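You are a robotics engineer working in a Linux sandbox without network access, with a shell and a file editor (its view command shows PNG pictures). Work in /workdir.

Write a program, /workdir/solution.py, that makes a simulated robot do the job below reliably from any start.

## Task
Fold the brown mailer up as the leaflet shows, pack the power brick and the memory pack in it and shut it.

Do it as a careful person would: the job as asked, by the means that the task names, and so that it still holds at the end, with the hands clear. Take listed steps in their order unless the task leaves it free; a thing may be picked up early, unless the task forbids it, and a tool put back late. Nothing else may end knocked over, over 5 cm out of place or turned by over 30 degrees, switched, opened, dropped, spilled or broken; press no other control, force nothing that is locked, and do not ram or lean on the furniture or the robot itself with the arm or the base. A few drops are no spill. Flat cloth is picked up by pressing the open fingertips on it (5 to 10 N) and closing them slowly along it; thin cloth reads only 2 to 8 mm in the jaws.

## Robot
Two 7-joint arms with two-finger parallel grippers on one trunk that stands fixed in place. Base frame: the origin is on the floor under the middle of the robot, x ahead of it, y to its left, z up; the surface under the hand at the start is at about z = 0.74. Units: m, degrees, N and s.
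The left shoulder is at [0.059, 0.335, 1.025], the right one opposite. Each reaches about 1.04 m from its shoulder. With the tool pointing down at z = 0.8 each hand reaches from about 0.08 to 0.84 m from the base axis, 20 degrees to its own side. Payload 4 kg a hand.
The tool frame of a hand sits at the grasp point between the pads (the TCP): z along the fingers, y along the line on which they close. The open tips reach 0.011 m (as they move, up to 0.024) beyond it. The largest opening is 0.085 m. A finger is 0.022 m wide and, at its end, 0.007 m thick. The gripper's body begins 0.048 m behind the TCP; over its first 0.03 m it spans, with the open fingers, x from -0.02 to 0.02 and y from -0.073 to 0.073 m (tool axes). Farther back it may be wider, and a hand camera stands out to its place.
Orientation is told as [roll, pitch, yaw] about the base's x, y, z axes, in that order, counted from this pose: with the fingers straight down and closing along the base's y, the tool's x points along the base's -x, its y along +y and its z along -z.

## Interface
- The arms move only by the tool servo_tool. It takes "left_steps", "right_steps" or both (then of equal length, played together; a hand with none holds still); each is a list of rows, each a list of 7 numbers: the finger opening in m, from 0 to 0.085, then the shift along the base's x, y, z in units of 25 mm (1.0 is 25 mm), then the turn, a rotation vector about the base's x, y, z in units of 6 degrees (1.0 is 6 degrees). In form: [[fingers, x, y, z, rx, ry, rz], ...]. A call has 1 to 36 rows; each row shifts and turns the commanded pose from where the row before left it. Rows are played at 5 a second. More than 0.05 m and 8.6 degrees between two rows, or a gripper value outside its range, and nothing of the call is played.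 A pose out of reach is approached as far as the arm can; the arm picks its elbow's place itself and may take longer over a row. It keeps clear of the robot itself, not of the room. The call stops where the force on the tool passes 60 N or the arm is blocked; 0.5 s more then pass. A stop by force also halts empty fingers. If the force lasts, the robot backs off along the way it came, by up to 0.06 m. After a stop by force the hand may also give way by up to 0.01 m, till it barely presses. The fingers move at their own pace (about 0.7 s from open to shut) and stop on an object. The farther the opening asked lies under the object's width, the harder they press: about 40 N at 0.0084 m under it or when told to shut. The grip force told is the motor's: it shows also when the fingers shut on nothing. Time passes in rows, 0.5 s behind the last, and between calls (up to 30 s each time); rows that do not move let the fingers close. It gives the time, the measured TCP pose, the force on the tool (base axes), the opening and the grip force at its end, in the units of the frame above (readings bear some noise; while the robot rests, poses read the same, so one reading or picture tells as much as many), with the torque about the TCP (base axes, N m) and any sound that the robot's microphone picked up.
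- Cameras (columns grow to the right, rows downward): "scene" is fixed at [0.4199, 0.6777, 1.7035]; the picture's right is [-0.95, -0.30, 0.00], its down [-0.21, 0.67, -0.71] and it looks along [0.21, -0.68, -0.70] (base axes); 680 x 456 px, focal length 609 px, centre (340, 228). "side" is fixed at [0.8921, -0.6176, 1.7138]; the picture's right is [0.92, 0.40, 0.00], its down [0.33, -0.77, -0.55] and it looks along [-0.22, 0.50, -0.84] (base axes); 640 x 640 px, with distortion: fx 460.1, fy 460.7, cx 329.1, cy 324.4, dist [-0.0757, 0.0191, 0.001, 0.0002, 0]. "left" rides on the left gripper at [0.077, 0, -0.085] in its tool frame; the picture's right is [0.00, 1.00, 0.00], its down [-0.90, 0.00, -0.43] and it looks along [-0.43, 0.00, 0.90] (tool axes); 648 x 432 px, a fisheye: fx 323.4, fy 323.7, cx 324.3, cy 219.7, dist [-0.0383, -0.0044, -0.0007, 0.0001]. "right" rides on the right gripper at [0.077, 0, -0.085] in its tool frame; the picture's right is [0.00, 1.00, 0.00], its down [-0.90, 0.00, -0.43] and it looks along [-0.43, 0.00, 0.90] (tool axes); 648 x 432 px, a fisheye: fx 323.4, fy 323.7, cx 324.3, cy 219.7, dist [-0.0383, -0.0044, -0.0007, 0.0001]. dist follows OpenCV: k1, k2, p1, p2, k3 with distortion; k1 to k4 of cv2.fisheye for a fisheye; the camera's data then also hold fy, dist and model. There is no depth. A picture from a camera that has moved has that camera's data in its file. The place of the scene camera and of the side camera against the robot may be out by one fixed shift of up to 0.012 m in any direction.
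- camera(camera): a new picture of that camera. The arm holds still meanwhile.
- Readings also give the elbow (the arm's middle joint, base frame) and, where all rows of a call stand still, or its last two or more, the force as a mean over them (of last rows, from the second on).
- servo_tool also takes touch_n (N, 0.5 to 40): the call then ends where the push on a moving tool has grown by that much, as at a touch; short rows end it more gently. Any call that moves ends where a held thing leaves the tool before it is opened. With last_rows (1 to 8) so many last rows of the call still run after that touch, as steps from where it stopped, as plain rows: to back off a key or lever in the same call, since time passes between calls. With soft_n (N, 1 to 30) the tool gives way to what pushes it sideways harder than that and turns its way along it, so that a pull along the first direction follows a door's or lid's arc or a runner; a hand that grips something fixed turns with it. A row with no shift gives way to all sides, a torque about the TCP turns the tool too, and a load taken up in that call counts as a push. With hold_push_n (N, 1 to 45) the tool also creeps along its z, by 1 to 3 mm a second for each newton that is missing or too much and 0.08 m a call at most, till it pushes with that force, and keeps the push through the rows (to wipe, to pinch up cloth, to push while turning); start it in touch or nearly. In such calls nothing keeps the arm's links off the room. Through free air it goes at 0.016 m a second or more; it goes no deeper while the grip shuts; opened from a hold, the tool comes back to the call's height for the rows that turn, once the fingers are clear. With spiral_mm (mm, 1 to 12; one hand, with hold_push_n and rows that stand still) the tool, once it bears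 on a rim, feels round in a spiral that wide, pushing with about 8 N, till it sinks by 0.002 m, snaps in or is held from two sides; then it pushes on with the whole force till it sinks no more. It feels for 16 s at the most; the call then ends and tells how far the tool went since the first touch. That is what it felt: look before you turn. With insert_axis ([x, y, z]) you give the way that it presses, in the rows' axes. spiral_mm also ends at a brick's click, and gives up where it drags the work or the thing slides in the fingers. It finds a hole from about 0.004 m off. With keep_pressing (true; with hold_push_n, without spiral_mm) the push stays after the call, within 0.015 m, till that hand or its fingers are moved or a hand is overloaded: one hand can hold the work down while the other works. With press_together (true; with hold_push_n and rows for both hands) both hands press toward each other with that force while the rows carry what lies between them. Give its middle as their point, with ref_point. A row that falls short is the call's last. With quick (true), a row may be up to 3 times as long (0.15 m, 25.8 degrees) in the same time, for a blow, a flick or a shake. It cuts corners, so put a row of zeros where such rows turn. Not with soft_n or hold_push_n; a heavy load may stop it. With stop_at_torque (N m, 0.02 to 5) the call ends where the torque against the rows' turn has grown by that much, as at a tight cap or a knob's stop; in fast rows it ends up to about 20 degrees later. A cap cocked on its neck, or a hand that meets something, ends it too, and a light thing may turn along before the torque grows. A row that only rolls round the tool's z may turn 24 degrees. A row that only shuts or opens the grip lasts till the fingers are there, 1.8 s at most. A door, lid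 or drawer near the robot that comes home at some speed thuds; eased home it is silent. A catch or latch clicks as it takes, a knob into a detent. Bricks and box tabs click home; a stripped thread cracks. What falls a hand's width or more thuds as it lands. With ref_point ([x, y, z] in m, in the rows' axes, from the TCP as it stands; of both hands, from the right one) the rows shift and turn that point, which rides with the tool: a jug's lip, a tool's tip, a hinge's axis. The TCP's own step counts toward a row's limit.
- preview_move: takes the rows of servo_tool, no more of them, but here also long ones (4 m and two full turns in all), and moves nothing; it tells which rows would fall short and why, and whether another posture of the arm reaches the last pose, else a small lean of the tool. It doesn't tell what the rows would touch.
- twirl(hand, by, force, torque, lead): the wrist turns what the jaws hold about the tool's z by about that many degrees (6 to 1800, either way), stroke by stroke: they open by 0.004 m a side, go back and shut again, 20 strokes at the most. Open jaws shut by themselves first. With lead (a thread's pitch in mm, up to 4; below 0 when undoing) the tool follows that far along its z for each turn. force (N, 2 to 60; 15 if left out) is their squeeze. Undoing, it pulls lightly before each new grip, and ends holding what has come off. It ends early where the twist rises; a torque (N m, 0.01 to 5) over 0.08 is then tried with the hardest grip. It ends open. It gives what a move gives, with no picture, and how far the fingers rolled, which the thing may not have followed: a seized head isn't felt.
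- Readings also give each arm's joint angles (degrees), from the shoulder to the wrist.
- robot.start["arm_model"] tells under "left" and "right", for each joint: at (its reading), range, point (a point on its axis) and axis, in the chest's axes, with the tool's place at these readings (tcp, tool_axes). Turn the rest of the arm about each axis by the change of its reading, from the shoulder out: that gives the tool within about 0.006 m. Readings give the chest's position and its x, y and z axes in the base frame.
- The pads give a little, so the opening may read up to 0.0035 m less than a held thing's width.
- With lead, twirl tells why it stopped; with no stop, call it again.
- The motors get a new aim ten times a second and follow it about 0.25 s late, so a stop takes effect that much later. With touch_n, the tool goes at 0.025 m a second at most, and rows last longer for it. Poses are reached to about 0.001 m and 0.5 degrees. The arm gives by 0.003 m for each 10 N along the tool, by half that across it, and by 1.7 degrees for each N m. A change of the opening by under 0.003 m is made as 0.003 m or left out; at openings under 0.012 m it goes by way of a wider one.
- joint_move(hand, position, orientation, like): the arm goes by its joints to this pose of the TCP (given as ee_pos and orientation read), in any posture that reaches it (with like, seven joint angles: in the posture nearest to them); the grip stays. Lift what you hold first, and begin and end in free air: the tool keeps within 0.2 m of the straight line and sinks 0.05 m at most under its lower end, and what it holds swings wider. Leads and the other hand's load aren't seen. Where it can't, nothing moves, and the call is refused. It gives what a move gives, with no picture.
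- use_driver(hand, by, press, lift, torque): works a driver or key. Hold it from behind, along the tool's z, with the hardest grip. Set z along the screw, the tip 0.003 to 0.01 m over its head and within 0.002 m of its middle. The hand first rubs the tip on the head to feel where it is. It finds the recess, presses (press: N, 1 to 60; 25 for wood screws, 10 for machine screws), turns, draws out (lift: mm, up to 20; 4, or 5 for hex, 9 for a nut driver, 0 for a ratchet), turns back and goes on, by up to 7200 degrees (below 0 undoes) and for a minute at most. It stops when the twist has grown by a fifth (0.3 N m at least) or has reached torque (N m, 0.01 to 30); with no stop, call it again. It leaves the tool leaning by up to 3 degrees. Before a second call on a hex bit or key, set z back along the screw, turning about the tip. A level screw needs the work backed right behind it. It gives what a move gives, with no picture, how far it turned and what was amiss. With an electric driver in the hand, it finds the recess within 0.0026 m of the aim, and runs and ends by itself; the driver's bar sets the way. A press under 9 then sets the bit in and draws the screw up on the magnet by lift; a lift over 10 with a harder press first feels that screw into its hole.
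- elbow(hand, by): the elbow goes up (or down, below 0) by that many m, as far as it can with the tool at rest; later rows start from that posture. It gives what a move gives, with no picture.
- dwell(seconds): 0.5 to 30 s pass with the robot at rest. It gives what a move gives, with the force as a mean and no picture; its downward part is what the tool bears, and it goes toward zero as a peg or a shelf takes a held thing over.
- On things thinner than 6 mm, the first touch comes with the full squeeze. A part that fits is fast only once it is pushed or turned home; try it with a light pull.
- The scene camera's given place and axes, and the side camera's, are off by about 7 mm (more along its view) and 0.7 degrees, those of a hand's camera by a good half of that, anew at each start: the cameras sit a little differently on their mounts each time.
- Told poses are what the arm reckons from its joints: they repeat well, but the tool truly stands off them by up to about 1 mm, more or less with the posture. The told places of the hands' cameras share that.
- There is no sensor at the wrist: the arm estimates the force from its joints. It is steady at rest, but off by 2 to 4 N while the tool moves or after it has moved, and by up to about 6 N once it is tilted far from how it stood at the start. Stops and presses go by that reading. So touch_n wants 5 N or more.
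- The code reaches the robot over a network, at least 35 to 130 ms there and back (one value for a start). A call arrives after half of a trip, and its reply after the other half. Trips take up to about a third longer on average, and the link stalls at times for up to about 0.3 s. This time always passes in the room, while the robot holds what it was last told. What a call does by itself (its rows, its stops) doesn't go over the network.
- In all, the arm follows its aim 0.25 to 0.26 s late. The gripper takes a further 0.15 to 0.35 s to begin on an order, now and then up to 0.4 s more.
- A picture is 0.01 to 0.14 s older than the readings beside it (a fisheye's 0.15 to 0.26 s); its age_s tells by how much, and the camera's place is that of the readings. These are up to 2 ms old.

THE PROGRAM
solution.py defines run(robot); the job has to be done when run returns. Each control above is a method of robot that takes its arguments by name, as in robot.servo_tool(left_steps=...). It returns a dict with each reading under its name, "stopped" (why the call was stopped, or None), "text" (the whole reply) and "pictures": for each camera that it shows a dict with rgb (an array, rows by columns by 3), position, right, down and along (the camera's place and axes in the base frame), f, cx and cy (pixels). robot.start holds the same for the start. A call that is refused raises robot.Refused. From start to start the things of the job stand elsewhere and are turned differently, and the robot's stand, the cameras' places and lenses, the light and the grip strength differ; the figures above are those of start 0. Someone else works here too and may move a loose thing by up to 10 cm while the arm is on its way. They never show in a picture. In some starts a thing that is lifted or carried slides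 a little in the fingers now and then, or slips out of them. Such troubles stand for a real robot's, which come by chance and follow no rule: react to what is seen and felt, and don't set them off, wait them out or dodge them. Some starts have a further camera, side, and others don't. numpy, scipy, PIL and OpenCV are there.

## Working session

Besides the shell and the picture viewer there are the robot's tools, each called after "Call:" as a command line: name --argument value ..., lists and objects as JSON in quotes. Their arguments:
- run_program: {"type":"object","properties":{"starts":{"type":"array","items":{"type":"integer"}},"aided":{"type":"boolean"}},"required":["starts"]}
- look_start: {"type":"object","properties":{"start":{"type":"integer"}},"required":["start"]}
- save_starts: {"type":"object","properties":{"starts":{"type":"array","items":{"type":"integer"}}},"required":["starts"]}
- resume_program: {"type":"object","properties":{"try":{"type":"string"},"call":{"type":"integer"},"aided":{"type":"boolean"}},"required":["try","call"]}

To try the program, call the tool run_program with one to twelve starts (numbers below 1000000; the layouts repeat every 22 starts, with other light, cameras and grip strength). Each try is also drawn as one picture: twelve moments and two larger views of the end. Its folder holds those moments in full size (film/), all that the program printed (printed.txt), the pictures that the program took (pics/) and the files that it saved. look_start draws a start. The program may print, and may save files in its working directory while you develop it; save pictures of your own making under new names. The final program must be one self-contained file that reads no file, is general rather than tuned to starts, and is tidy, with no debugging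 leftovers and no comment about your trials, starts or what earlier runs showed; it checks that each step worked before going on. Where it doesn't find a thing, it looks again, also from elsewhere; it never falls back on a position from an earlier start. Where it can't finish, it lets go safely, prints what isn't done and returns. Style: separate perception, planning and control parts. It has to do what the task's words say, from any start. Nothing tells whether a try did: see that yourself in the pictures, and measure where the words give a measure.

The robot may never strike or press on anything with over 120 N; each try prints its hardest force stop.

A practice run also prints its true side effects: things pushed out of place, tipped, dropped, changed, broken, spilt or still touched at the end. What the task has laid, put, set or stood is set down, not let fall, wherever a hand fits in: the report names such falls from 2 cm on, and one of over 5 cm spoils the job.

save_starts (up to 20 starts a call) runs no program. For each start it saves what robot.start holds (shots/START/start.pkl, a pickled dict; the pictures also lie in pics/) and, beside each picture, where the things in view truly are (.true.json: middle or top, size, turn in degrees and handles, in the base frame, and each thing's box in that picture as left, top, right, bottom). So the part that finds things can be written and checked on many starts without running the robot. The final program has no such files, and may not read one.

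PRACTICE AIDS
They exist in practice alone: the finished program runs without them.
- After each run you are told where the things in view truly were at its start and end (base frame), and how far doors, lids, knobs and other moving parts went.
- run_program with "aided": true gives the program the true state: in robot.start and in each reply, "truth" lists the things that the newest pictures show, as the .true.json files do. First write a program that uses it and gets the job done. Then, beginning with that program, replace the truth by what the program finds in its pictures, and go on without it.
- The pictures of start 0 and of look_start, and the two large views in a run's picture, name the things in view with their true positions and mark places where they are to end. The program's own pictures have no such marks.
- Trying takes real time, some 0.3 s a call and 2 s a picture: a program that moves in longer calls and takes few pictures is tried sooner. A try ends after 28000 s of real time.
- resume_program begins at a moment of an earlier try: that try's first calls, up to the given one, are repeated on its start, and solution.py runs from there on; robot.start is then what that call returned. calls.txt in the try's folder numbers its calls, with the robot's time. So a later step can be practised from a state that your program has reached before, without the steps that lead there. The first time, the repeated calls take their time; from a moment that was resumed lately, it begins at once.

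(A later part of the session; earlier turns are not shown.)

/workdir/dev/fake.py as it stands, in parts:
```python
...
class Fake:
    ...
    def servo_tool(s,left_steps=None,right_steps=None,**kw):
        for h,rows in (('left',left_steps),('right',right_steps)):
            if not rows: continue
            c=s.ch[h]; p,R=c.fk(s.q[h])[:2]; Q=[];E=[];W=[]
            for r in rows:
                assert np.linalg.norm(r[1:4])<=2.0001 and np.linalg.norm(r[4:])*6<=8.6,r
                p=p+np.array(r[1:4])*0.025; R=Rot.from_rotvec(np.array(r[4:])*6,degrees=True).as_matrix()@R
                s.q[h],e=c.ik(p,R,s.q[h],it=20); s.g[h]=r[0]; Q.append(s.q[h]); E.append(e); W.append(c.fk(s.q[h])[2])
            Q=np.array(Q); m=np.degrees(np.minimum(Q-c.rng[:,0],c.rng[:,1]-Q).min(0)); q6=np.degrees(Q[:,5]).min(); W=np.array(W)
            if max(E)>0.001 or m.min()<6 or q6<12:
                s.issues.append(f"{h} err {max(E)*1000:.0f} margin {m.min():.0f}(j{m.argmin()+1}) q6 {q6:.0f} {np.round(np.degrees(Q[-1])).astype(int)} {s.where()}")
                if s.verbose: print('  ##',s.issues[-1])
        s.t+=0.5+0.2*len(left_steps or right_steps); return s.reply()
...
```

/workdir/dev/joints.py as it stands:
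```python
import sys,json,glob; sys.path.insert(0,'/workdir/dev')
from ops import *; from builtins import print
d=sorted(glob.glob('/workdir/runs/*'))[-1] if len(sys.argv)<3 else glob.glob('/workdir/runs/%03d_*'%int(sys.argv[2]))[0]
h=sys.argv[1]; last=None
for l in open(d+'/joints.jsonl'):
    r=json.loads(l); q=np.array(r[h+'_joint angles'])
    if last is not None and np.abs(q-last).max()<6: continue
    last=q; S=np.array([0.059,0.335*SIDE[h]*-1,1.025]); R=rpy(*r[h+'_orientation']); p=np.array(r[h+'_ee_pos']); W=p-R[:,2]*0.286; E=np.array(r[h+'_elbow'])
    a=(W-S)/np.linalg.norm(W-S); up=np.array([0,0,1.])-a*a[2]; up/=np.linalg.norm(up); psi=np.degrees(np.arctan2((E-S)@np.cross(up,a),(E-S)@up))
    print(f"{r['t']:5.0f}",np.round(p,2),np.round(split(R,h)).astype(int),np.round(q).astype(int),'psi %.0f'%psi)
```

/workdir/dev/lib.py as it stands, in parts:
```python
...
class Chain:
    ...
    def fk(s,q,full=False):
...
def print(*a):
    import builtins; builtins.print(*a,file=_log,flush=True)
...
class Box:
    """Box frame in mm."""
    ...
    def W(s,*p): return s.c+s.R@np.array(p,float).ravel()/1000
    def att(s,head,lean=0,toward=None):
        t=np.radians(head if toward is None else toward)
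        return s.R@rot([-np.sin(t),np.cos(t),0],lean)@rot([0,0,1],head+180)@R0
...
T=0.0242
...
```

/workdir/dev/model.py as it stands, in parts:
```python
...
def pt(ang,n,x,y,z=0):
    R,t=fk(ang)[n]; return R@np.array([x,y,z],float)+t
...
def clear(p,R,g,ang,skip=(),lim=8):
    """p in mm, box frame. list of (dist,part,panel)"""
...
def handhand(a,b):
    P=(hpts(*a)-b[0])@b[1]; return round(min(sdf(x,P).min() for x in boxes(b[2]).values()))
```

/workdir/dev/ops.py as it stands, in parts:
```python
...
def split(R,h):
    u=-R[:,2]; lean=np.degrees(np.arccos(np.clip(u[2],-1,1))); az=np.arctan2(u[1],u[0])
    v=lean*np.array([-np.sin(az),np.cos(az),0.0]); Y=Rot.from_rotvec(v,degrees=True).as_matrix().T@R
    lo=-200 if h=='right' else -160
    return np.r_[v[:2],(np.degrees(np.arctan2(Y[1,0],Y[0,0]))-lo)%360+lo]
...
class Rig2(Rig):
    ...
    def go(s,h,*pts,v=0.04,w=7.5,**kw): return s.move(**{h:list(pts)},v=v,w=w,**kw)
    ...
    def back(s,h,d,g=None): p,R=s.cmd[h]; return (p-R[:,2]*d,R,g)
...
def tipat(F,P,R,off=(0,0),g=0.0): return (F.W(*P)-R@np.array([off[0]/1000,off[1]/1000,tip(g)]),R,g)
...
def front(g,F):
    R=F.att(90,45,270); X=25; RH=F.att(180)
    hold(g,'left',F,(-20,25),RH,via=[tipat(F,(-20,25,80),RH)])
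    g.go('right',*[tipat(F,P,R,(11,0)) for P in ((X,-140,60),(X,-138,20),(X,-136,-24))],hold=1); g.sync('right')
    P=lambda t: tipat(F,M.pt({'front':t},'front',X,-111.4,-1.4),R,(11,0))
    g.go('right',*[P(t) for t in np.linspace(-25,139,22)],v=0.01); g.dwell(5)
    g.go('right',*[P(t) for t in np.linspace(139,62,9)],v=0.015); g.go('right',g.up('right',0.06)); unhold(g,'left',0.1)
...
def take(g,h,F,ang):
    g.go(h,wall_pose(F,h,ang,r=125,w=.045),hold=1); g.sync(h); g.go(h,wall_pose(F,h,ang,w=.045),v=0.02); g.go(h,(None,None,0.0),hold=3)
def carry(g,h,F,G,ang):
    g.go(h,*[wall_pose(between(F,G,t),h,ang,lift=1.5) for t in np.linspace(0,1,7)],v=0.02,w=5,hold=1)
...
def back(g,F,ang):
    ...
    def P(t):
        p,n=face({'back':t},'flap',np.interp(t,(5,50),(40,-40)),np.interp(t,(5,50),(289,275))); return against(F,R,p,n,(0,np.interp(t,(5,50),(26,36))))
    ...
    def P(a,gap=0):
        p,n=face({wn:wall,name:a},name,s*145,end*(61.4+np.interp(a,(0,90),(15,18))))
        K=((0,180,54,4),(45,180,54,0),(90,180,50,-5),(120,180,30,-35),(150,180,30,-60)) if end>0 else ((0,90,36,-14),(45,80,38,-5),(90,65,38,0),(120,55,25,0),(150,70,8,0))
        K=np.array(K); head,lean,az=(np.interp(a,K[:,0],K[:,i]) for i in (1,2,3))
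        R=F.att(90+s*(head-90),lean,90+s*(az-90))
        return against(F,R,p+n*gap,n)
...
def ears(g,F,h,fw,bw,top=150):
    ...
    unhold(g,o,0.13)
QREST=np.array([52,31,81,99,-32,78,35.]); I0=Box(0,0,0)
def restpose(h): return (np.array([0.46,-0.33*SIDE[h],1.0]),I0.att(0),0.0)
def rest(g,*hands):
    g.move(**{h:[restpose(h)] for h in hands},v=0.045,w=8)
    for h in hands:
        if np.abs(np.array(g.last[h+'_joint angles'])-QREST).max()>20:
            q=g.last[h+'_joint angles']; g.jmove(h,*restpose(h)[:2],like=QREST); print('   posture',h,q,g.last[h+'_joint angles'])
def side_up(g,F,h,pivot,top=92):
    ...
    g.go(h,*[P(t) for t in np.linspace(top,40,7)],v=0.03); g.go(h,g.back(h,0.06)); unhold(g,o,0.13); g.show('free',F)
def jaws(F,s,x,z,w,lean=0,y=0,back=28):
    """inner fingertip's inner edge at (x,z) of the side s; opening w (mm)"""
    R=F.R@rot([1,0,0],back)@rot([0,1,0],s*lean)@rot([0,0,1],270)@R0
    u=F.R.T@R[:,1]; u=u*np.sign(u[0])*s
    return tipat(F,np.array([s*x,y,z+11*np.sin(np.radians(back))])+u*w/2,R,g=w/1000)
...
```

View /workdir/view/a.png

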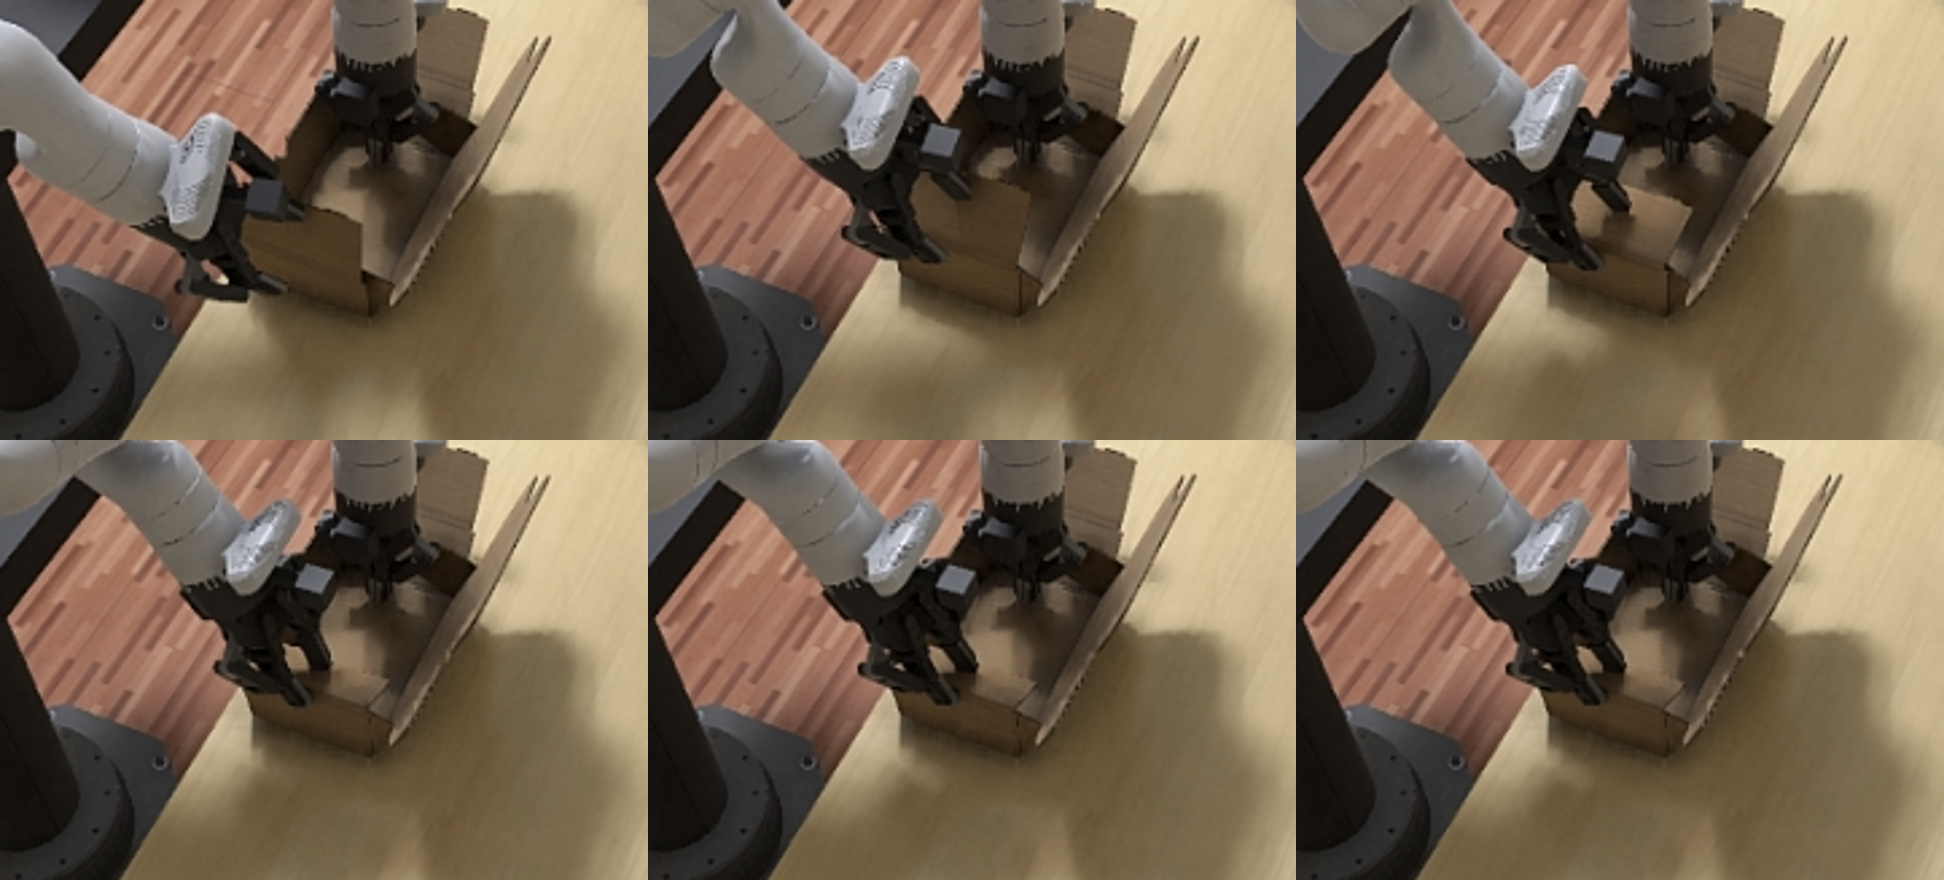

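View /workdir/runs/034_start0/film.png

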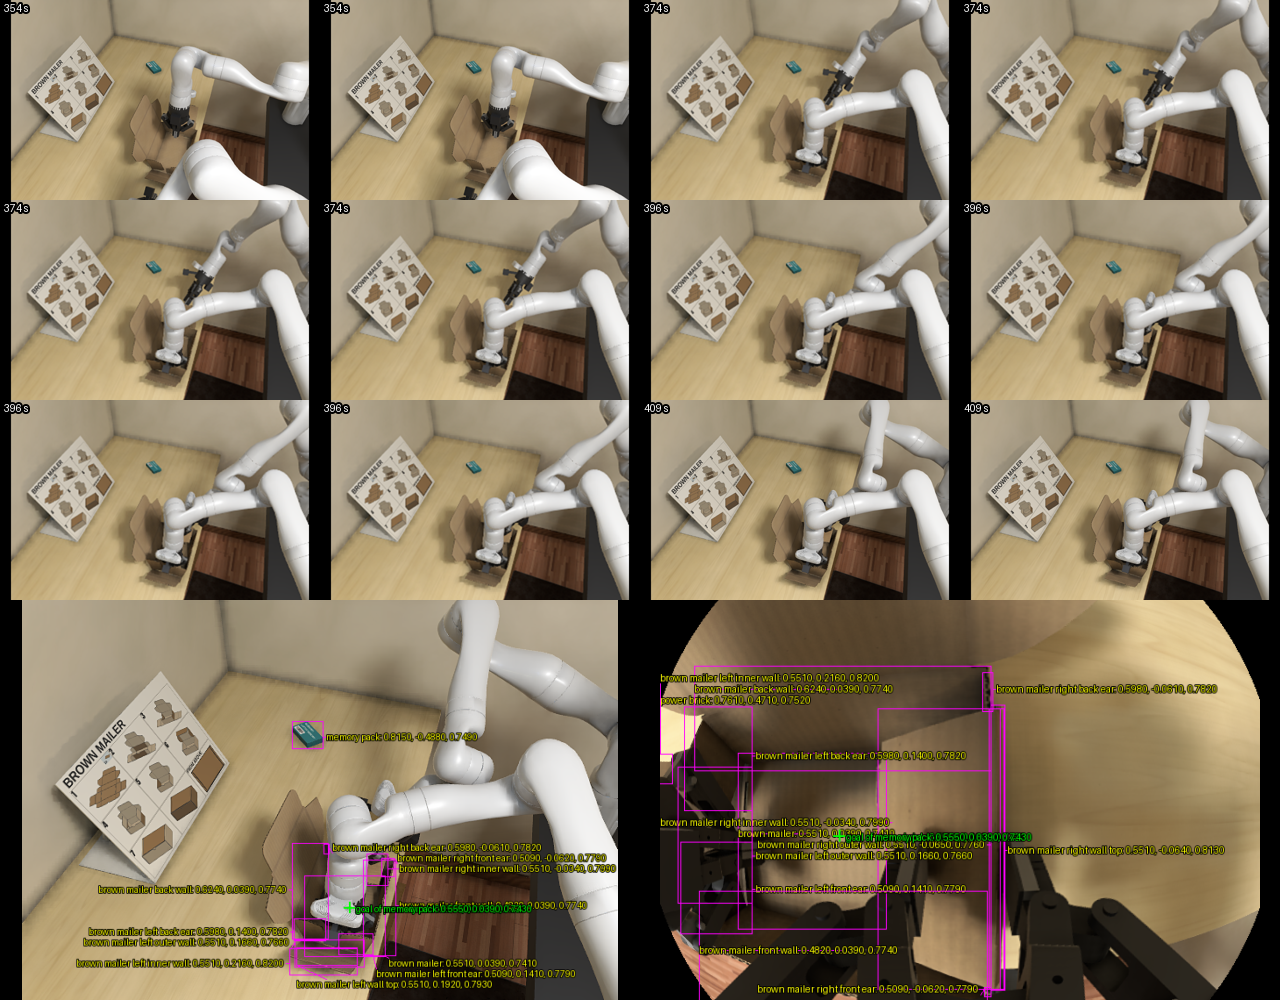

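```bash
cd /workdir; python dev/joints.py right; python dev/joints.py left; python - <<'EOF'
from PIL import Image
a=Image.open('/workdir/runs/034_start0/pics/187_side.png').convert('RGB');b=Image.open('/workdir/runs/034_start0/pics/203_side.png').convert('RGB')
M=Image.new('RGB',(1280,640));M.paste(a,(0,0));M.paste(b,(640,0));M.save('/workdir/view/a.png')
EOF
```

```text
  362 [ 0.46 -0.33  1.  ] [0 0 0] [ 52  30  80  99 -31  77  33] psi 37
  369 [ 0.55 -0.24  0.81] [ 41 -23  11] [ 11  52  40 118 -95  74 105] psi 26
  372 [ 0.55 -0.21  0.83] [ 38 -24   9] [ 18  46  41 121 -98  68 101] psi 25
  374 [ 0.55 -0.19  0.85] [ 34 -25   8] [ 25  41  42 122 -98  61  95] psi 23
  375 [ 0.55 -0.16  0.87] [ 31 -26   7] [ 33  38  44 123 -98  54  89] psi 23
  377 [ 0.55 -0.13  0.87] [ 27 -26   6] [ 41  35  44 122 -98  45  82] psi 22
  378 [ 0.55 -0.11  0.87] [ 23 -27   5] [ 48  34  44 121 -97  36  75] psi 22
  380 [ 0.55 -0.09  0.87] [ 20 -27   5] [ 53  34  44 119 -92  31  66] psi 22
  381 [ 0.55 -0.08  0.87] [ 16 -28   4] [ 58  35  45 117 -86  26  56] psi 23
  382 [ 0.54 -0.07  0.87] [ 12 -28   3] [ 62  36  46 116 -80  23  46] psi 25
  384 [ 0.54 -0.06  0.86] [  8 -28   2] [ 67  40  50 113 -73  23  35] psi 29
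  385 [ 0.54 -0.05  0.84] [  8 -28   2] [ 61  38  39 113 -68  16  31] psi 22
  389 [ 0.54 -0.05  0.83] [  7 -28   1] [ 54  38  27 112 -45   8   8] psi 15
  392 [ 0.54 -0.05  0.82] [  5 -28   1] [ 52  38  21 111  -1   7 -36] psi 12
  396 [ 0.54 -0.04  0.82] [  3 -29   1] [ 45  38   9 110  53  12 -88] psi 5
  401 [ 0.54 -0.05  0.82] [  2 -29   0] [  -1   65  -72  108  100   72 -110] psi -58
  362 [0.54 0.11 0.78] [ 0  0 90] [ 61  72  79  90 -72  80 -64] psi -67
```

View /workdir/view/a.png

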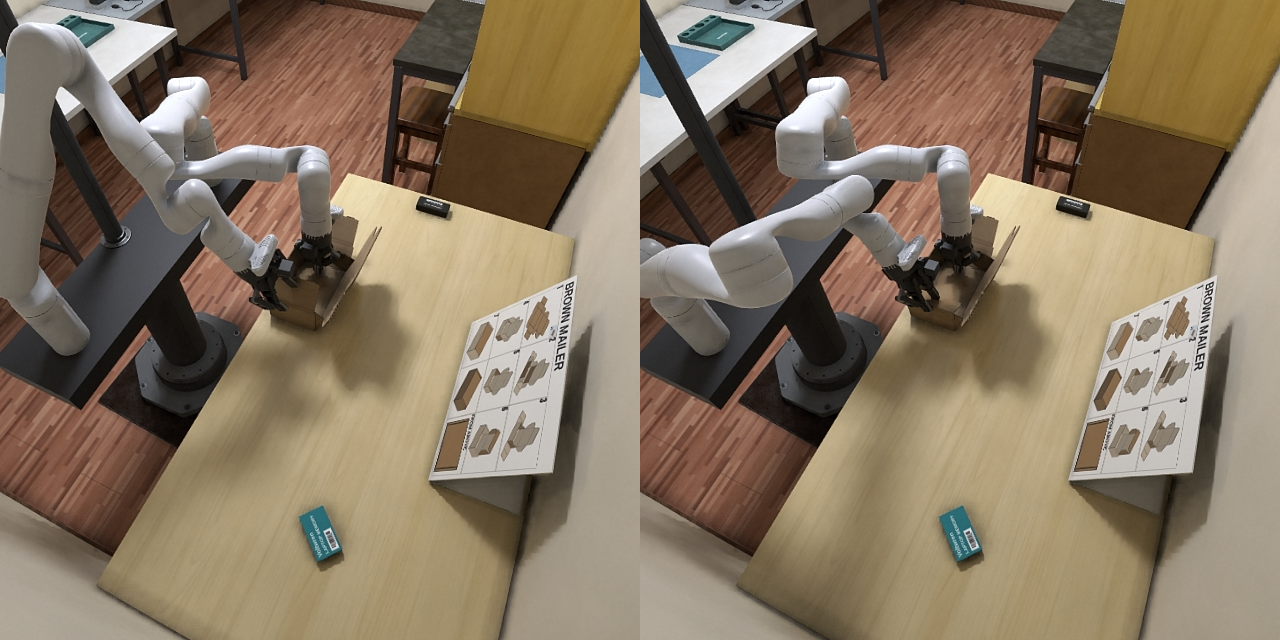

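```bash
cd /workdir; python - <<'EOF'
s=open('dev/ops.py').read()
s=s.replace("lo=-200 if h=='right' else -160","lo=-140 if h=='right' else -220")
s=s.replace("QREST=np.array([52,31,81,99,-32,78,35.])","QREST=np.array([-41,21,-57,99,19,71,-20.])")
a=s.index("def jaws(")
s=s[:a]+'''def jaws(F,s,x,z,w,lean=0,y=0):
    """inner fingertip's inner edge at (x,z) of the side s; opening w (mm)"""
    R=F.att(270,lean,90-90*s)
    u=F.R.T@R[:,1]; u=u*np.sign(u[0])*s
    return tipat(F,np.array([s*x,y,z])+u*w/2,R,g=w/1000)
def roll_path(F,s,W=56):
    out=[]
    def backedge(x,z,L): return jaws(F,s,x+7*np.cos(np.radians(L)),z-7*np.sin(np.radians(L)),W,L)
    for t in np.linspace(30,90,6):
        a=np.radians(t); r=np.interp(t,(30,90),(124,120)); L=np.interp(t,(45,90),(60,30))
        out.append((f'o{t:.0f}',backedge(103.3+r*np.cos(a)+1.4*np.sin(a),1.4+r*np.sin(a)-1.4*np.cos(a),L)))
    for t in np.linspace(0,90,7)[1:]:
        a=np.radians(t); r=np.interp(t,(0,90),(52,50))
        out.append((f't{t:.0f}',backedge(103.3-r*np.sin(a)+1.4*np.cos(a),69.4+r*np.cos(a)+1.4*np.sin(a),np.interp(t,(0,75),(30,6)))))
    for t in np.linspace(0,84,8)[1:]:
        a=np.radians(t); r=np.interp(t,(0,45,90),(38,40,38)); x=96.3-r*np.cos(a)-1.4*np.sin(a); z=69.4-r*np.sin(a)+1.4*np.cos(a)
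        out.append((f'i{t:.0f}',jaws(F,s,x,z,min(W,np.interp(t,(0,60),(114,105.5))-x),np.interp(t,(0,50),(6,0)))))
    return out
def brace_pose(F,s,fw,bw,down=0,x=103):
    """both fingertips on the sloping edges of the ears of side s"""
    b=M.pt({'back':bw},'back',0,61.4+61.5,38.5+0)[1:]; f=M.pt({'front':fw},'front',0,-61.4-55.5,50)[1:]
    d=b-f; lean=12.0; R=F.att(90-90*s,lean,270); u=np.array([np.cos(np.radians(lean)),np.sin(np.radians(lean))])
    w=max(d@u-14,14); m=(b+f)/2
    return tipat(F,(s*x,m[0],m[1]-down),R,g=w/1000)
'''
open('dev/ops.py','w').write(s)
s=open('dev/fake.py').read()
s=s.replace("            if max(E)>0.001 or m.min()<6 or q6<12:","""            seg=lambda P:np.vstack([np.linspace(P[1],P[3],9),np.linspace(P[3],P[5],8),np.linspace(P[5],P[6],4)])
            A=np.vstack([seg(P) for P in W]); o='left' if h=='right' else 'right'; B=seg(s.ch[o].fk(s.q[o])[2])
            post=np.hypot(A[:,0]-0.0,A[:,1]).min(); arm=np.linalg.norm(seg(W[-1])[:,None]-B,axis=2).min(); ymax=np.abs(A[:,1]).max()
            if max(E)>0.001 or m.min()<6 or q6<12 or post<0.16 or arm<0.14 or ymax>0.52:""")
s=s.replace("q6 {q6:.0f} {np","q6 {q6:.0f} post {post:.2f} arm {arm:.2f} y {ymax:.2f} {np")
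open('dev/fake.py','w').write(s)
EOF
cat > /tmp/t.py <<'EOF'
import sys; sys.path.insert(0,'/workdir/dev')
import ops,lib; from ops import *; from fake import Fake; from builtins import print
ops.print=lib.print=lambda *a:None
F=Box(0,0,0,0)
def chk(w,ang,skip=(),lim=10): return M.clear(w[0]*1000,w[1],w[2]*1000,ang,skip,lim)
for fw,bw in ((78,68),(82,76),(86,83),(90,90),(92,92)):
    hp=brace_pose(F,-1,fw,bw); print(fw,bw,np.round(hp[0]*1000),round(hp[2]*1000),chk(hp,{'front':fw,'back':bw,'bearL':87,'fearL':87,'outerL':45}))
for n,w in roll_path(F,1):
    t=float(n[1:]); ang={'front':90,'back':90,'bearR':90,'fearR':90,'bearL':90,'fearL':90,'outerL':45,'outerR':t if n[0]=='o' else 90,'topR':{'o':0,'t':t,'i':90}[n[0]],'innerR':t if n[0]=='i' else 0}
    print(n,np.round(w[0]*1000),round(w[2]*1000),chk(w,ang),M.handhand((w[0]*1000,w[1],w[2]*1000),(hp[0]*1000,hp[1],hp[2]*1000)))
r=Fake(q=QREST); g=Rig2(r); F=Box(0.55,0.04,-90); g.go('left',brace_pose(F,-1,90,90)); g.go('right',*[w for n,w in roll_path(F,1)]); print(g.last['right_joint angles']); rest(g,'left','right')
print('ears'); ears(g,F,'right',78,72); rest(g,'left','right')
print('side'); side_up(g,F,'right',245); rest(g,'left','right')
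print('front'); F=Box(0.556,0,-90); front(g,F); rest(g,'left','right')
print('back'); take(g,'right',F,78); G=Box(0.645,0.0,0); carry(g,'right',F,G,78); back(g,G,78)
EOF
python /tmp/t.py
```

```text
78 68 [-103.    8.   88.] 59 [(-4, 'pad', 'fearL'), (2, 'pad', 'bearL')]
82 76 [-103.    5.   88.] 45 [(-3, 'pad', 'fearL'), (1, 'pad', 'bearL')]
86 83 [-103.    3.   87.] 32 [(-2, 'pad', 'fearL'), (0, 'pad', 'bearL')]
90 90 [-103.    1.   84.] 21 [(-1, 'pad', 'bearL'), (-1, 'pad', 'fearL'), (5, 'knuck', 'lid'), (5, 'knuck', 'wingL')]
92 92 [-103.    1.   82.] 17 [(-1, 'pad', 'bearL'), (-1, 'pad', 'fearL'), (1, 'knuck', 'lid'), (1, 'knuck', 'wingL')]
o30 [246.  -0.  42.] 56 [(0, 'link-1', 'table'), (0, 'pad', 'innerR'), (1, 'knuck-1', 'table'), (2, 'dist2-1', 'table'), (9, 'dist-1', 'table')] 278
o42 [231.  -0.  62.] 56 [(0, 'pad', 'innerR')] 256
o54 [213.  -0.  83.] 56 [(1, 'pad', 'innerR')] 233
o66 [193.  -0. 101.] 56 [(1, 'pad', 'innerR')] 208
o78 [170.  -0. 113.] 56 [(0, 'pad', 'innerR')] 183
o90 [145.  -0. 121.] 56 [(0, 'pad', 'innerR')] 150
t15 [131.  -0. 123.] 56 [(0, 'pad', 'innerR')] 131
t30 [119.  -0. 121.] 56 [(0, 'pad', 'innerR')] 113
t45 [107.  -0. 116.] 56 [(0, 'pad', 'innerR')] 96
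t60 [ 98.  -0. 109.] 56 [(1, 'pad', 'innerR'), (8, 'bbox', 'flap')] 83
t75 [ 92.  -0. 100.] 56 [(1, 'pad', 'innerR'), (3, 'bbox', 'flap'), (3, 'bbox', 'lid'), (7, 'bbox', 'wingR')] 74
t90 [90. -0. 87.] 56 [(0, 'pad', 'innerR'), (3, 'bbox', 'flap'), (3, 'bbox', 'lid'), (3, 'bbox', 'wingR')] 74
i12 [87. -0. 81.] 54 [(0, 'pad', 'innerR'), (3, 'bbox', 'flap'), (3, 'bbox', 'lid'), (3, 'bbox', 'wingR'), (8, 'pad', 'outerR'), (8, 'pad', 'topR')] 69
i24 [86. -0. 74.] 51 [(0, 'pad', 'innerR'), (3, 'bbox', 'flap'), (3, 'bbox', 'lid'), (3, 'bbox', 'wingR'), (6, 'pad', 'outerR'), (7, 'pad', 'topR'), (9, 'pad', 'bearR'), (9, 'pad', 'fearR')] 68
i36 [87. -0. 69.] 45 [(0, 'pad', 'innerR'), (3, 'bbox', 'flap'), (3, 'bbox', 'lid'), (3, 'bbox', 'wingR'), (4, 'pad', 'outerR'), (5, 'pad', 'topR'), (7, 'pad', 'bearR'), (7, 'pad', 'fearR')] 68
i48 [88. -0. 63.] 39 [(0, 'pad', 'innerR'), (3, 'bbox', 'flap'), (3, 'bbox', 'lid'), (3, 'bbox', 'wingR'), (3, 'pad', 'outerR'), (3, 'pad', 'topR'), (6, 'pad', 'bearR'), (6, 'pad', 'fearR')] 70
i60 [90. -0. 60.] 30 [(0, 'pad', 'innerR'), (1, 'pad', 'outerR'), (1, 'pad', 'topR'), (3, 'bbox', 'flap'), (3, 'bbox', 'lid'), (3, 'bbox', 'wingR'), (4, 'pad', 'bearR'), (4, 'pad', 'fearR')] 75
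i72 [94. -0. 57.] 23 [(0, 'pad', 'innerR'), (1, 'pad', 'outerR'), (1, 'pad', 'topR'), (3, 'bbox', 'flap'), (3, 'bbox', 'lid'), (3, 'bbox', 'wingR'), (4, 'pad', 'bearR'), (4, 'pad', 'fearR')] 80
i84 [98. -0. 56.] 15 [(0, 'pad', 'innerR'), (1, 'dist', 'outerR'), (1, 'dist', 'topR'), (3, 'bbox', 'flap'), (3, 'bbox', 'lid'), (3, 'bbox', 'wingR'), (4, 'pad', 'bearR'), (4, 'pad', 'fearR')] 85
  ## right err 0 margin 17(j2) q6 57 post 0.34 arm 0.27 y 0.68 [-20  72 -86  88  63  68 115] 
[np.float64(-1.8), np.float64(71.4), np.float64(-73.1), np.float64(78.8), np.float64(67.9), np.float64(78.0), np.float64(108.2)]
ears
  ## right err 0 margin 31(j2) q6 58 post 0.34 arm 0.40 y 0.60 [-31  95 -81  67  38  58  75] ears:115
  ## right err 0 margin 31(j2) q6 -1 post 0.32 arm 0.22 y 0.60 [ 31  43   1 107  51  -1   9] ears:116
  ## right err 0 margin 36(j2) q6 -1 post 0.32 arm 0.36 y 0.60 [-38  90 -78  92  48  40  60] ears:117
  ## right err 0 margin 38(j2) q6 43 post 0.34 arm 0.45 y 0.64 [-47  86 -85  91  42  51  64] ears:117
  ## right err 0 margin 20(j4) q6 -1 post 0.34 arm 0.37 y 0.64 [-25  55 -44 125  17  -1 -18] ears:115
  ## right err 0 margin 22(j4) q6 1 post 0.34 arm 0.21 y 0.51 [ 17  48 -20  88  12  42 -59] ears:116
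  ## right err 0 margin 41(j4) q6 27 post 0.34 arm 0.41 y 0.53 [-35  52 -54 102   4  36 -25] ears:117
side
  ## right err 0 margin 38(j2) q6 56 post 0.34 arm 0.45 y 0.68 [-55  88 -78  88  32  56  81] side_up:131
  ## right err 0 margin 34(j2) q6 48 post 0.34 arm 0.41 y 0.68 [-51  91 -74  91  35  48  79] side_up:132
  ## right err 0 margin 34(j2) q6 38 post 0.34 arm 0.27 y 0.66 [-38  79 -78  96  31  38  64] side_up:138
  ## right err 0 margin 40(j2) q6 38 post 0.34 arm 0.35 y 0.65 [-48  86 -77  94  33  46  73] side_up:139
  ## right err 0 margin 41(j2) q6 50 post 0.34 arm 0.40 y 0.67 [-53  84 -80  91  30  54  76] side_up:139
  ## right err 0 margin 47(j6) q6 54 post 0.34 arm 0.66 y 0.66 [-36  22 -50  96  18  70 -18] rest:122
front
  ## right err 0 margin 1(j7) q6 28 post 0.17 arm 0.28 y 0.41 [  49   61  -27  127  113   68 -174] front:67
  ## right err 0 margin 2(j7) q6 55 post 0.19 arm 0.18 y 0.33 [  36   51  -25  119  113   55 -153] front:69
back
  ## left err 0 margin 27(j6) q6 71 post 0.34 arm 0.59 y 0.65 [-41  95 -91  38  39  90  94] back:91
  ## left err 0 margin 27(j2) q6 81 post 0.34 arm 0.56 y 0.62 [-40  99 -90  46  41  81  91] back:92
  ## left err 0 margin 27(j2) q6 38 post 0.34 arm 0.27 y 0.64 [-14  83 -82  77  44  38  47] back:98
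  ## left err 0 margin 43(j2) q6 38 post 0.34 arm 0.42 y 0.62 [-42  82 -94  80  36  63  61] back:99
  ## left err 0 margin 45(j2) q6 67 post 0.34 arm 0.42 y 0.63 [-46  80 -97  75  34  71  64] back:99
```

```bash
cd /workdir; ls; ls dev runs | head -80; cat dev/lib.py
```

```text
dev
pics
runs
shots
solution.py
start0
view
dev:
__pycache__
cam.py
fake.py
geo.py
joints.py
kin.py
last.sh
lib.py
model.py
mont.py
ops.py
ops_bak1.py
summ.py

runs:
003_start0
004_start0
005_start0
006_start0
007_start0
008_start0
009_start0
010_start0
011_start0
012_start0
013_start0
014_start0
015_start0
016_start0
017_start0
018_start0
019_start0
020_start0
021_start0
022_start0
023_start0
024_start0
025_start0
026_start0
027_start0
028_start0
029_start0
030_start0
031_start0
032_start0
033_start0
034_start0
"""Development helpers (experiments only)."""
import numpy as np, pickle, json, os
from scipy.spatial.transform import Rotation as Rot
R0=np.diag([-1.,1.,-1.])
HANDS=('left','right')
def rpy(r,p,y): return Rot.from_euler('xyz',[r,p,y],degrees=True).as_matrix()@R0
def to_rpy(R): return Rot.from_matrix(R@R0).as_euler('xyz',degrees=True)
def rot(axis,deg):
    a=np.asarray(axis,float); return Rot.from_rotvec(a/np.linalg.norm(a)*deg,degrees=True).as_matrix()
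def tip(g): return 0.011+np.sqrt(0.0575**2-(0.037-(0.0427-g/2))**2)-0.044
class Chain:
    def __init__(s,m,chest):
        s.at=np.radians(m['at']); s.rng=np.radians(m['range']); s.pt=np.array(m['point'])+chest; s.ax=np.array(m['axis']); s.ax/=np.linalg.norm(s.ax,axis=1)[:,None]
        s.tcp=np.array(m['tcp'])+chest; s.R=np.array(m['tool_axes']).T
    def fk(s,q,full=False):
        R=np.eye(3); t=np.zeros(3); P=[];A=[]
        for i in range(7):
            a=s.ax[i]; d=q[i]-s.at[i]; K=np.array([[0,-a[2],a[1]],[a[2],0,-a[0]],[-a[1],a[0],0]])
            Ri=np.eye(3)+np.sin(d)*K+(1-np.cos(d))*K@K
            P.append(R@s.pt[i]+t); A.append(R@a)
            t=R@(s.pt[i]-Ri@s.pt[i])+t; R=R@Ri
        p=R@s.tcp+t
        return (p,R@s.R,np.array(P),np.array(A))
    def ik(s,p,R,q0,it=60):
        q=np.array(q0,float)
        for _ in range(it):
            pp,RR,P,A=s.fk(q)
            e=np.r_[p-pp,0.3*Rot.from_matrix(R@RR.T).as_rotvec()]
            if np.linalg.norm(e)<1e-4: break
            J=np.vstack([np.cross(A,pp-P).T,0.3*A.T])
            w=np.ones(7)
            for _ in range(3):
                dq=w*((J*w).T@np.linalg.solve((J*w)@(J*w).T+1e-4*np.eye(6),e))
                bad=((q+dq>s.rng[:,1])&(dq>0)|(q+dq<s.rng[:,0])&(dq<0))&(w>0.01)
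                if not bad.any(): break
                w[bad]=0.0
            q=np.clip(q+dq*min(1,0.3/(np.abs(dq).max()+1e-9)),s.rng[:,0],s.rng[:,1])
        return q,np.linalg.norm(e)
_log=open('log.txt','w') if '/runs/' in os.getcwd() else None
def print(*a):
    import builtins; builtins.print(*a,file=_log,flush=True)
class Rig:
    def __init__(s,robot):
        s.strict=True; s.r=robot; s.last=robot.start; s.n=0
        if 'left_ee_pos' not in s.last: s.last=robot.dwell(seconds=0.5)
        s.cmd={}; s.g={}
        for h in HANDS: s.sync(h); s.g[h]=min(0.085,max(0.0,s.last[h+'_gripper_width']))
        s.truth={}; s.upd(s.last)
    def upd(s,r):
        for t in r.get('truth',[]) or []: s.truth[t['name'].replace('brown mailer ','')]=dict(t,n=s.n)
    def meas(s,h): return np.array(s.last[h+'_ee_pos']),rpy(*s.last[h+'_orientation'])
    def sync(s,h): s.cmd[h]=s.meas(h)
    def force(s,h): return np.array(s.last[h+'_contact_force'])
    def note(s,r,tag=''):
        s.n+=1; s.upd(r)
        if 'left_ee_pos' in r:
            s.last=r
            if _log:
                with open('joints.jsonl','a') as f: f.write(json.dumps({k:r[k] for k in r if k=='t' or k.split('_',1)[-1] in ('ee_pos','orientation','joint angles','elbow')})+'\n')
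        known=('mean force','still pressing','ee_pos','orientation','contact_force','torque','gripper_','joint angles','elbow','chest','t:')
        for l in r['text'].split('\n'):
            if not any(k in l.split(':')[0]+':' for k in known) and 'allow a turn' not in l and l!='taken': print('   !',tag,l[:110] if 'stopped' in l else l[:250])
        return r
    def move(s,left=None,right=None,v=0.03,w=7,hold=0,**kw):
        """left/right: lists of (p,R,g) way points (equal length if both)."""
        r=s._move(left,right,v,w,hold,**kw)
        if r['stopped'] and 'held thing left' in r['stopped']: r=s._move(left and left[-1:],right and right[-1:],v,w,hold,**kw)
        return r
    def _move(s,left,right,v,w,hold,**kw):
        paths={h:p for h,p in (('left',left),('right',right)) if p}
        rows={h:[] for h in paths}; cur={h:(*s.cmd[h],s.g[h]) for h in paths}
        for i in range(max(map(len,paths.values()))):
            seg={}
            for h,P in paths.items():
                p,R,g=P[min(i,len(P)-1)]
                p=cur[h][0] if p is None else np.array(p,float); R=cur[h][1] if R is None else R; g=cur[h][2] if g is None else g
                seg[h]=(p-cur[h][0],Rot.from_matrix(R@cur[h][1].T).as_rotvec(degrees=True),g); cur[h]=(p,R,g)
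            n=int(max(max(1,np.ceil(np.linalg.norm(d)/v-1e-6),np.ceil(np.linalg.norm(a)/w-1e-6)) for d,a,g in seg.values()))
            for h,(d,a,g) in seg.items(): rows[h]+=[[float(g),*map(float,d/n/0.025),*map(float,a/n/6)]]*n
        for h in paths: rows[h]+=[[float(cur[h][2]),0,0,0,0,0,0]]*hold
        N=len(next(iter(rows.values())))
        for a in range(0,N,36):
            r=s.note(s.r.servo_tool(**{h+'_steps':rows[h][a:a+36] for h in rows},**kw))
            short=any('out of reach' in k for k in r)
            if short and s.strict: raise RuntimeError('short')
            if r['stopped'] or short: break
        for h in paths:
            s.g[h]=cur[h][2]
            if r['stopped'] or short or 'hold_push_n' in kw or 'soft_n' in kw: s.sync(h)
            else: s.cmd[h]=cur[h][:2]
        return r
    def jmove(s,h,p,R,like=None):
        kw={} if like is None else {'like':[float(x) for x in like]}
        r=s.note(s.r.joint_move(hand=h,position=[float(x) for x in p],orientation=[float(x) for x in to_rpy(R)],**kw)); s.cmd[h]=(np.array(p),R); return r
    def dwell(s,t): return s.note(s.r.dwell(seconds=t))
    def pic(s,*cams):
        out=[s.note(s.r.camera(camera=c))['pictures'][c] for c in cams]
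        return out
    def angles(s,fresh=4):
        ab=lambda n:''.join(w[0] for w in n.split()).upper() if ' ' in n else n
        return ' '.join(f"{ab(n)}={t['now']:.0f}" for n,t in sorted(s.truth.items()) if 'now' in t and t['n']>s.n-fresh)
    def frame(s):
        m=s.truth['brown mailer']; c=np.array(m['centre'],float); c[2]=0.74
        return c,rot([0,0,1],m['yaw'])
    def show(s,tag,F=None,hands=HANDS,only=None):
        o=f"[{s.n}] {s.last['t']:.0f}s {tag}:"
        J=lambda v,k=1:','.join(f'{x:.{k}f}' for x in v)
        for h in hands:
            p,R=s.meas(h); f=s.force(h)
            if F is not None: p=F[1].T@(p-F[0]); f=F[1].T@f
            o+=f" {h[0].upper()}({J(p*1000)}) f({J(f,0)}) g{s.last[h+'_gripper_width']*1000:.0f}"
        m=s.truth.get('brown mailer')
        ab=lambda n:''.join(w[0] for w in n.split()).upper() if ' ' in n else n
        a=' '.join(f"{ab(n)}={t['now']:.0f}" for n,t in sorted(s.truth.items()) if 'now' in t and t['n']==s.n and abs(t['now'])>1.5)
        if m and F is not None: o+=f" M({J(F[1].T@(np.array(m['centre'])-F[0])*1000,0)};{m['yaw']:.0f},{m.get('tilt')})"
        print(o,a)

PIV={'right inner wall':(178.3,0),'right wall top':(171.3,0),'right outer wall':(103.3,0),'front wall':(0,-61.4),'back wall':(0,61.4),'left outer wall':(-103.3,0),'brown mailer':(0,0)}
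class Box:
    """Box frame in mm."""
    def __init__(s,x,y,yaw,z=0.74): s.c=np.array([x,y,z]); s.yaw=yaw; s.R=rot([0,0,1],yaw)
    def __getitem__(s,i): return (s.c,s.R)[i]
    def W(s,*p): return s.c+s.R@np.array(p,float).ravel()/1000
    def att(s,head,lean=0,toward=None):
        t=np.radians(head if toward is None else toward)
        return s.R@rot([-np.sin(t),np.cos(t),0],lean)@rot([0,0,1],head+180)@R0
def true_box(g):
    m=g.truth['brown mailer']; A=[(0,0)];B=[m['centre'][:2]]
    for n,p in PIV.items():
        t=g.truth.get(n)
        if t and 'pivot' in t and t['n']==m['n'] and abs(p[0])<110: A.append(p);B.append(t['pivot'][:2])
    A=np.array(A)/1000;B=np.array(B); yaw=m['yaw']
    if len(A)>=4:
        a=A-A.mean(0);b=B-B.mean(0); y2=np.degrees(np.arctan2(np.sum(a[:,0]*b[:,1]-a[:,1]*b[:,0]),np.sum(a*b)))
        yaw+=np.clip((y2-yaw+180)%360-180,-0.5,0.5)
    c=B.mean(0)-rot([0,0,1],yaw)[:2,:2]@A.mean(0)
    return Box(c[0],c[1],yaw)
def exact(g,h,p,R,w=None,tol=0.0007):
    g.move(**{h:[(p,R,w)]},hold=1)
    for _ in range(2):
        e=g.meas(h)[0]-p; a=np.degrees(np.linalg.norm(Rot.from_matrix(g.meas(h)[1]@R.T).as_rotvec()))
        if np.linalg.norm(e)<tol and a<0.7: break
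        g.sync(h); g.move(**{h:[(p,R,w)]},hold=1)
T=0.0242
def tp(p,R,off=(0,0)): return p-R@np.array([off[0]/1000,off[1]/1000,T])
def low(R,hx=11,hy=7): return abs(R[2,0])*hx+abs(R[2,1])*hy
def press(g,h,F,xy,R,fz=25,z0=3,want=(0,0),verbose=True):
    """closed tip on the card, sideways force nulled"""
    p=tp(F.W(xy[0],xy[1],z0+low(R)),R)
    exact(g,h,p+[0,0,0.004],R,0.0); f0=g.force(h)
    p=p-[0,0,0.006]; g.move(**{h:[(p,R,None)]},v=0.004,hold=2)
    for i in range(3):
        f=g.force(h)-f0
        d=np.r_[(f[:2]-F.R[:2,:2]@np.array(want))/2.0,-(fz-f[2])/1.8]/1000
        if verbose: print('  press',np.round(F.R.T@f,1),np.round(F.R.T@(g.cmd[h][0]-g.meas(h)[0])*1000,1))
        p=p+d; g.move(**{h:[(p,R,None)]},v=0.004,hold=2)
    f=g.force(h)-f0
    if verbose: print('  press',np.round(F.R.T@f,1),np.round(F.R.T@(g.cmd[h][0]-g.meas(h)[0])*1000,1))
```

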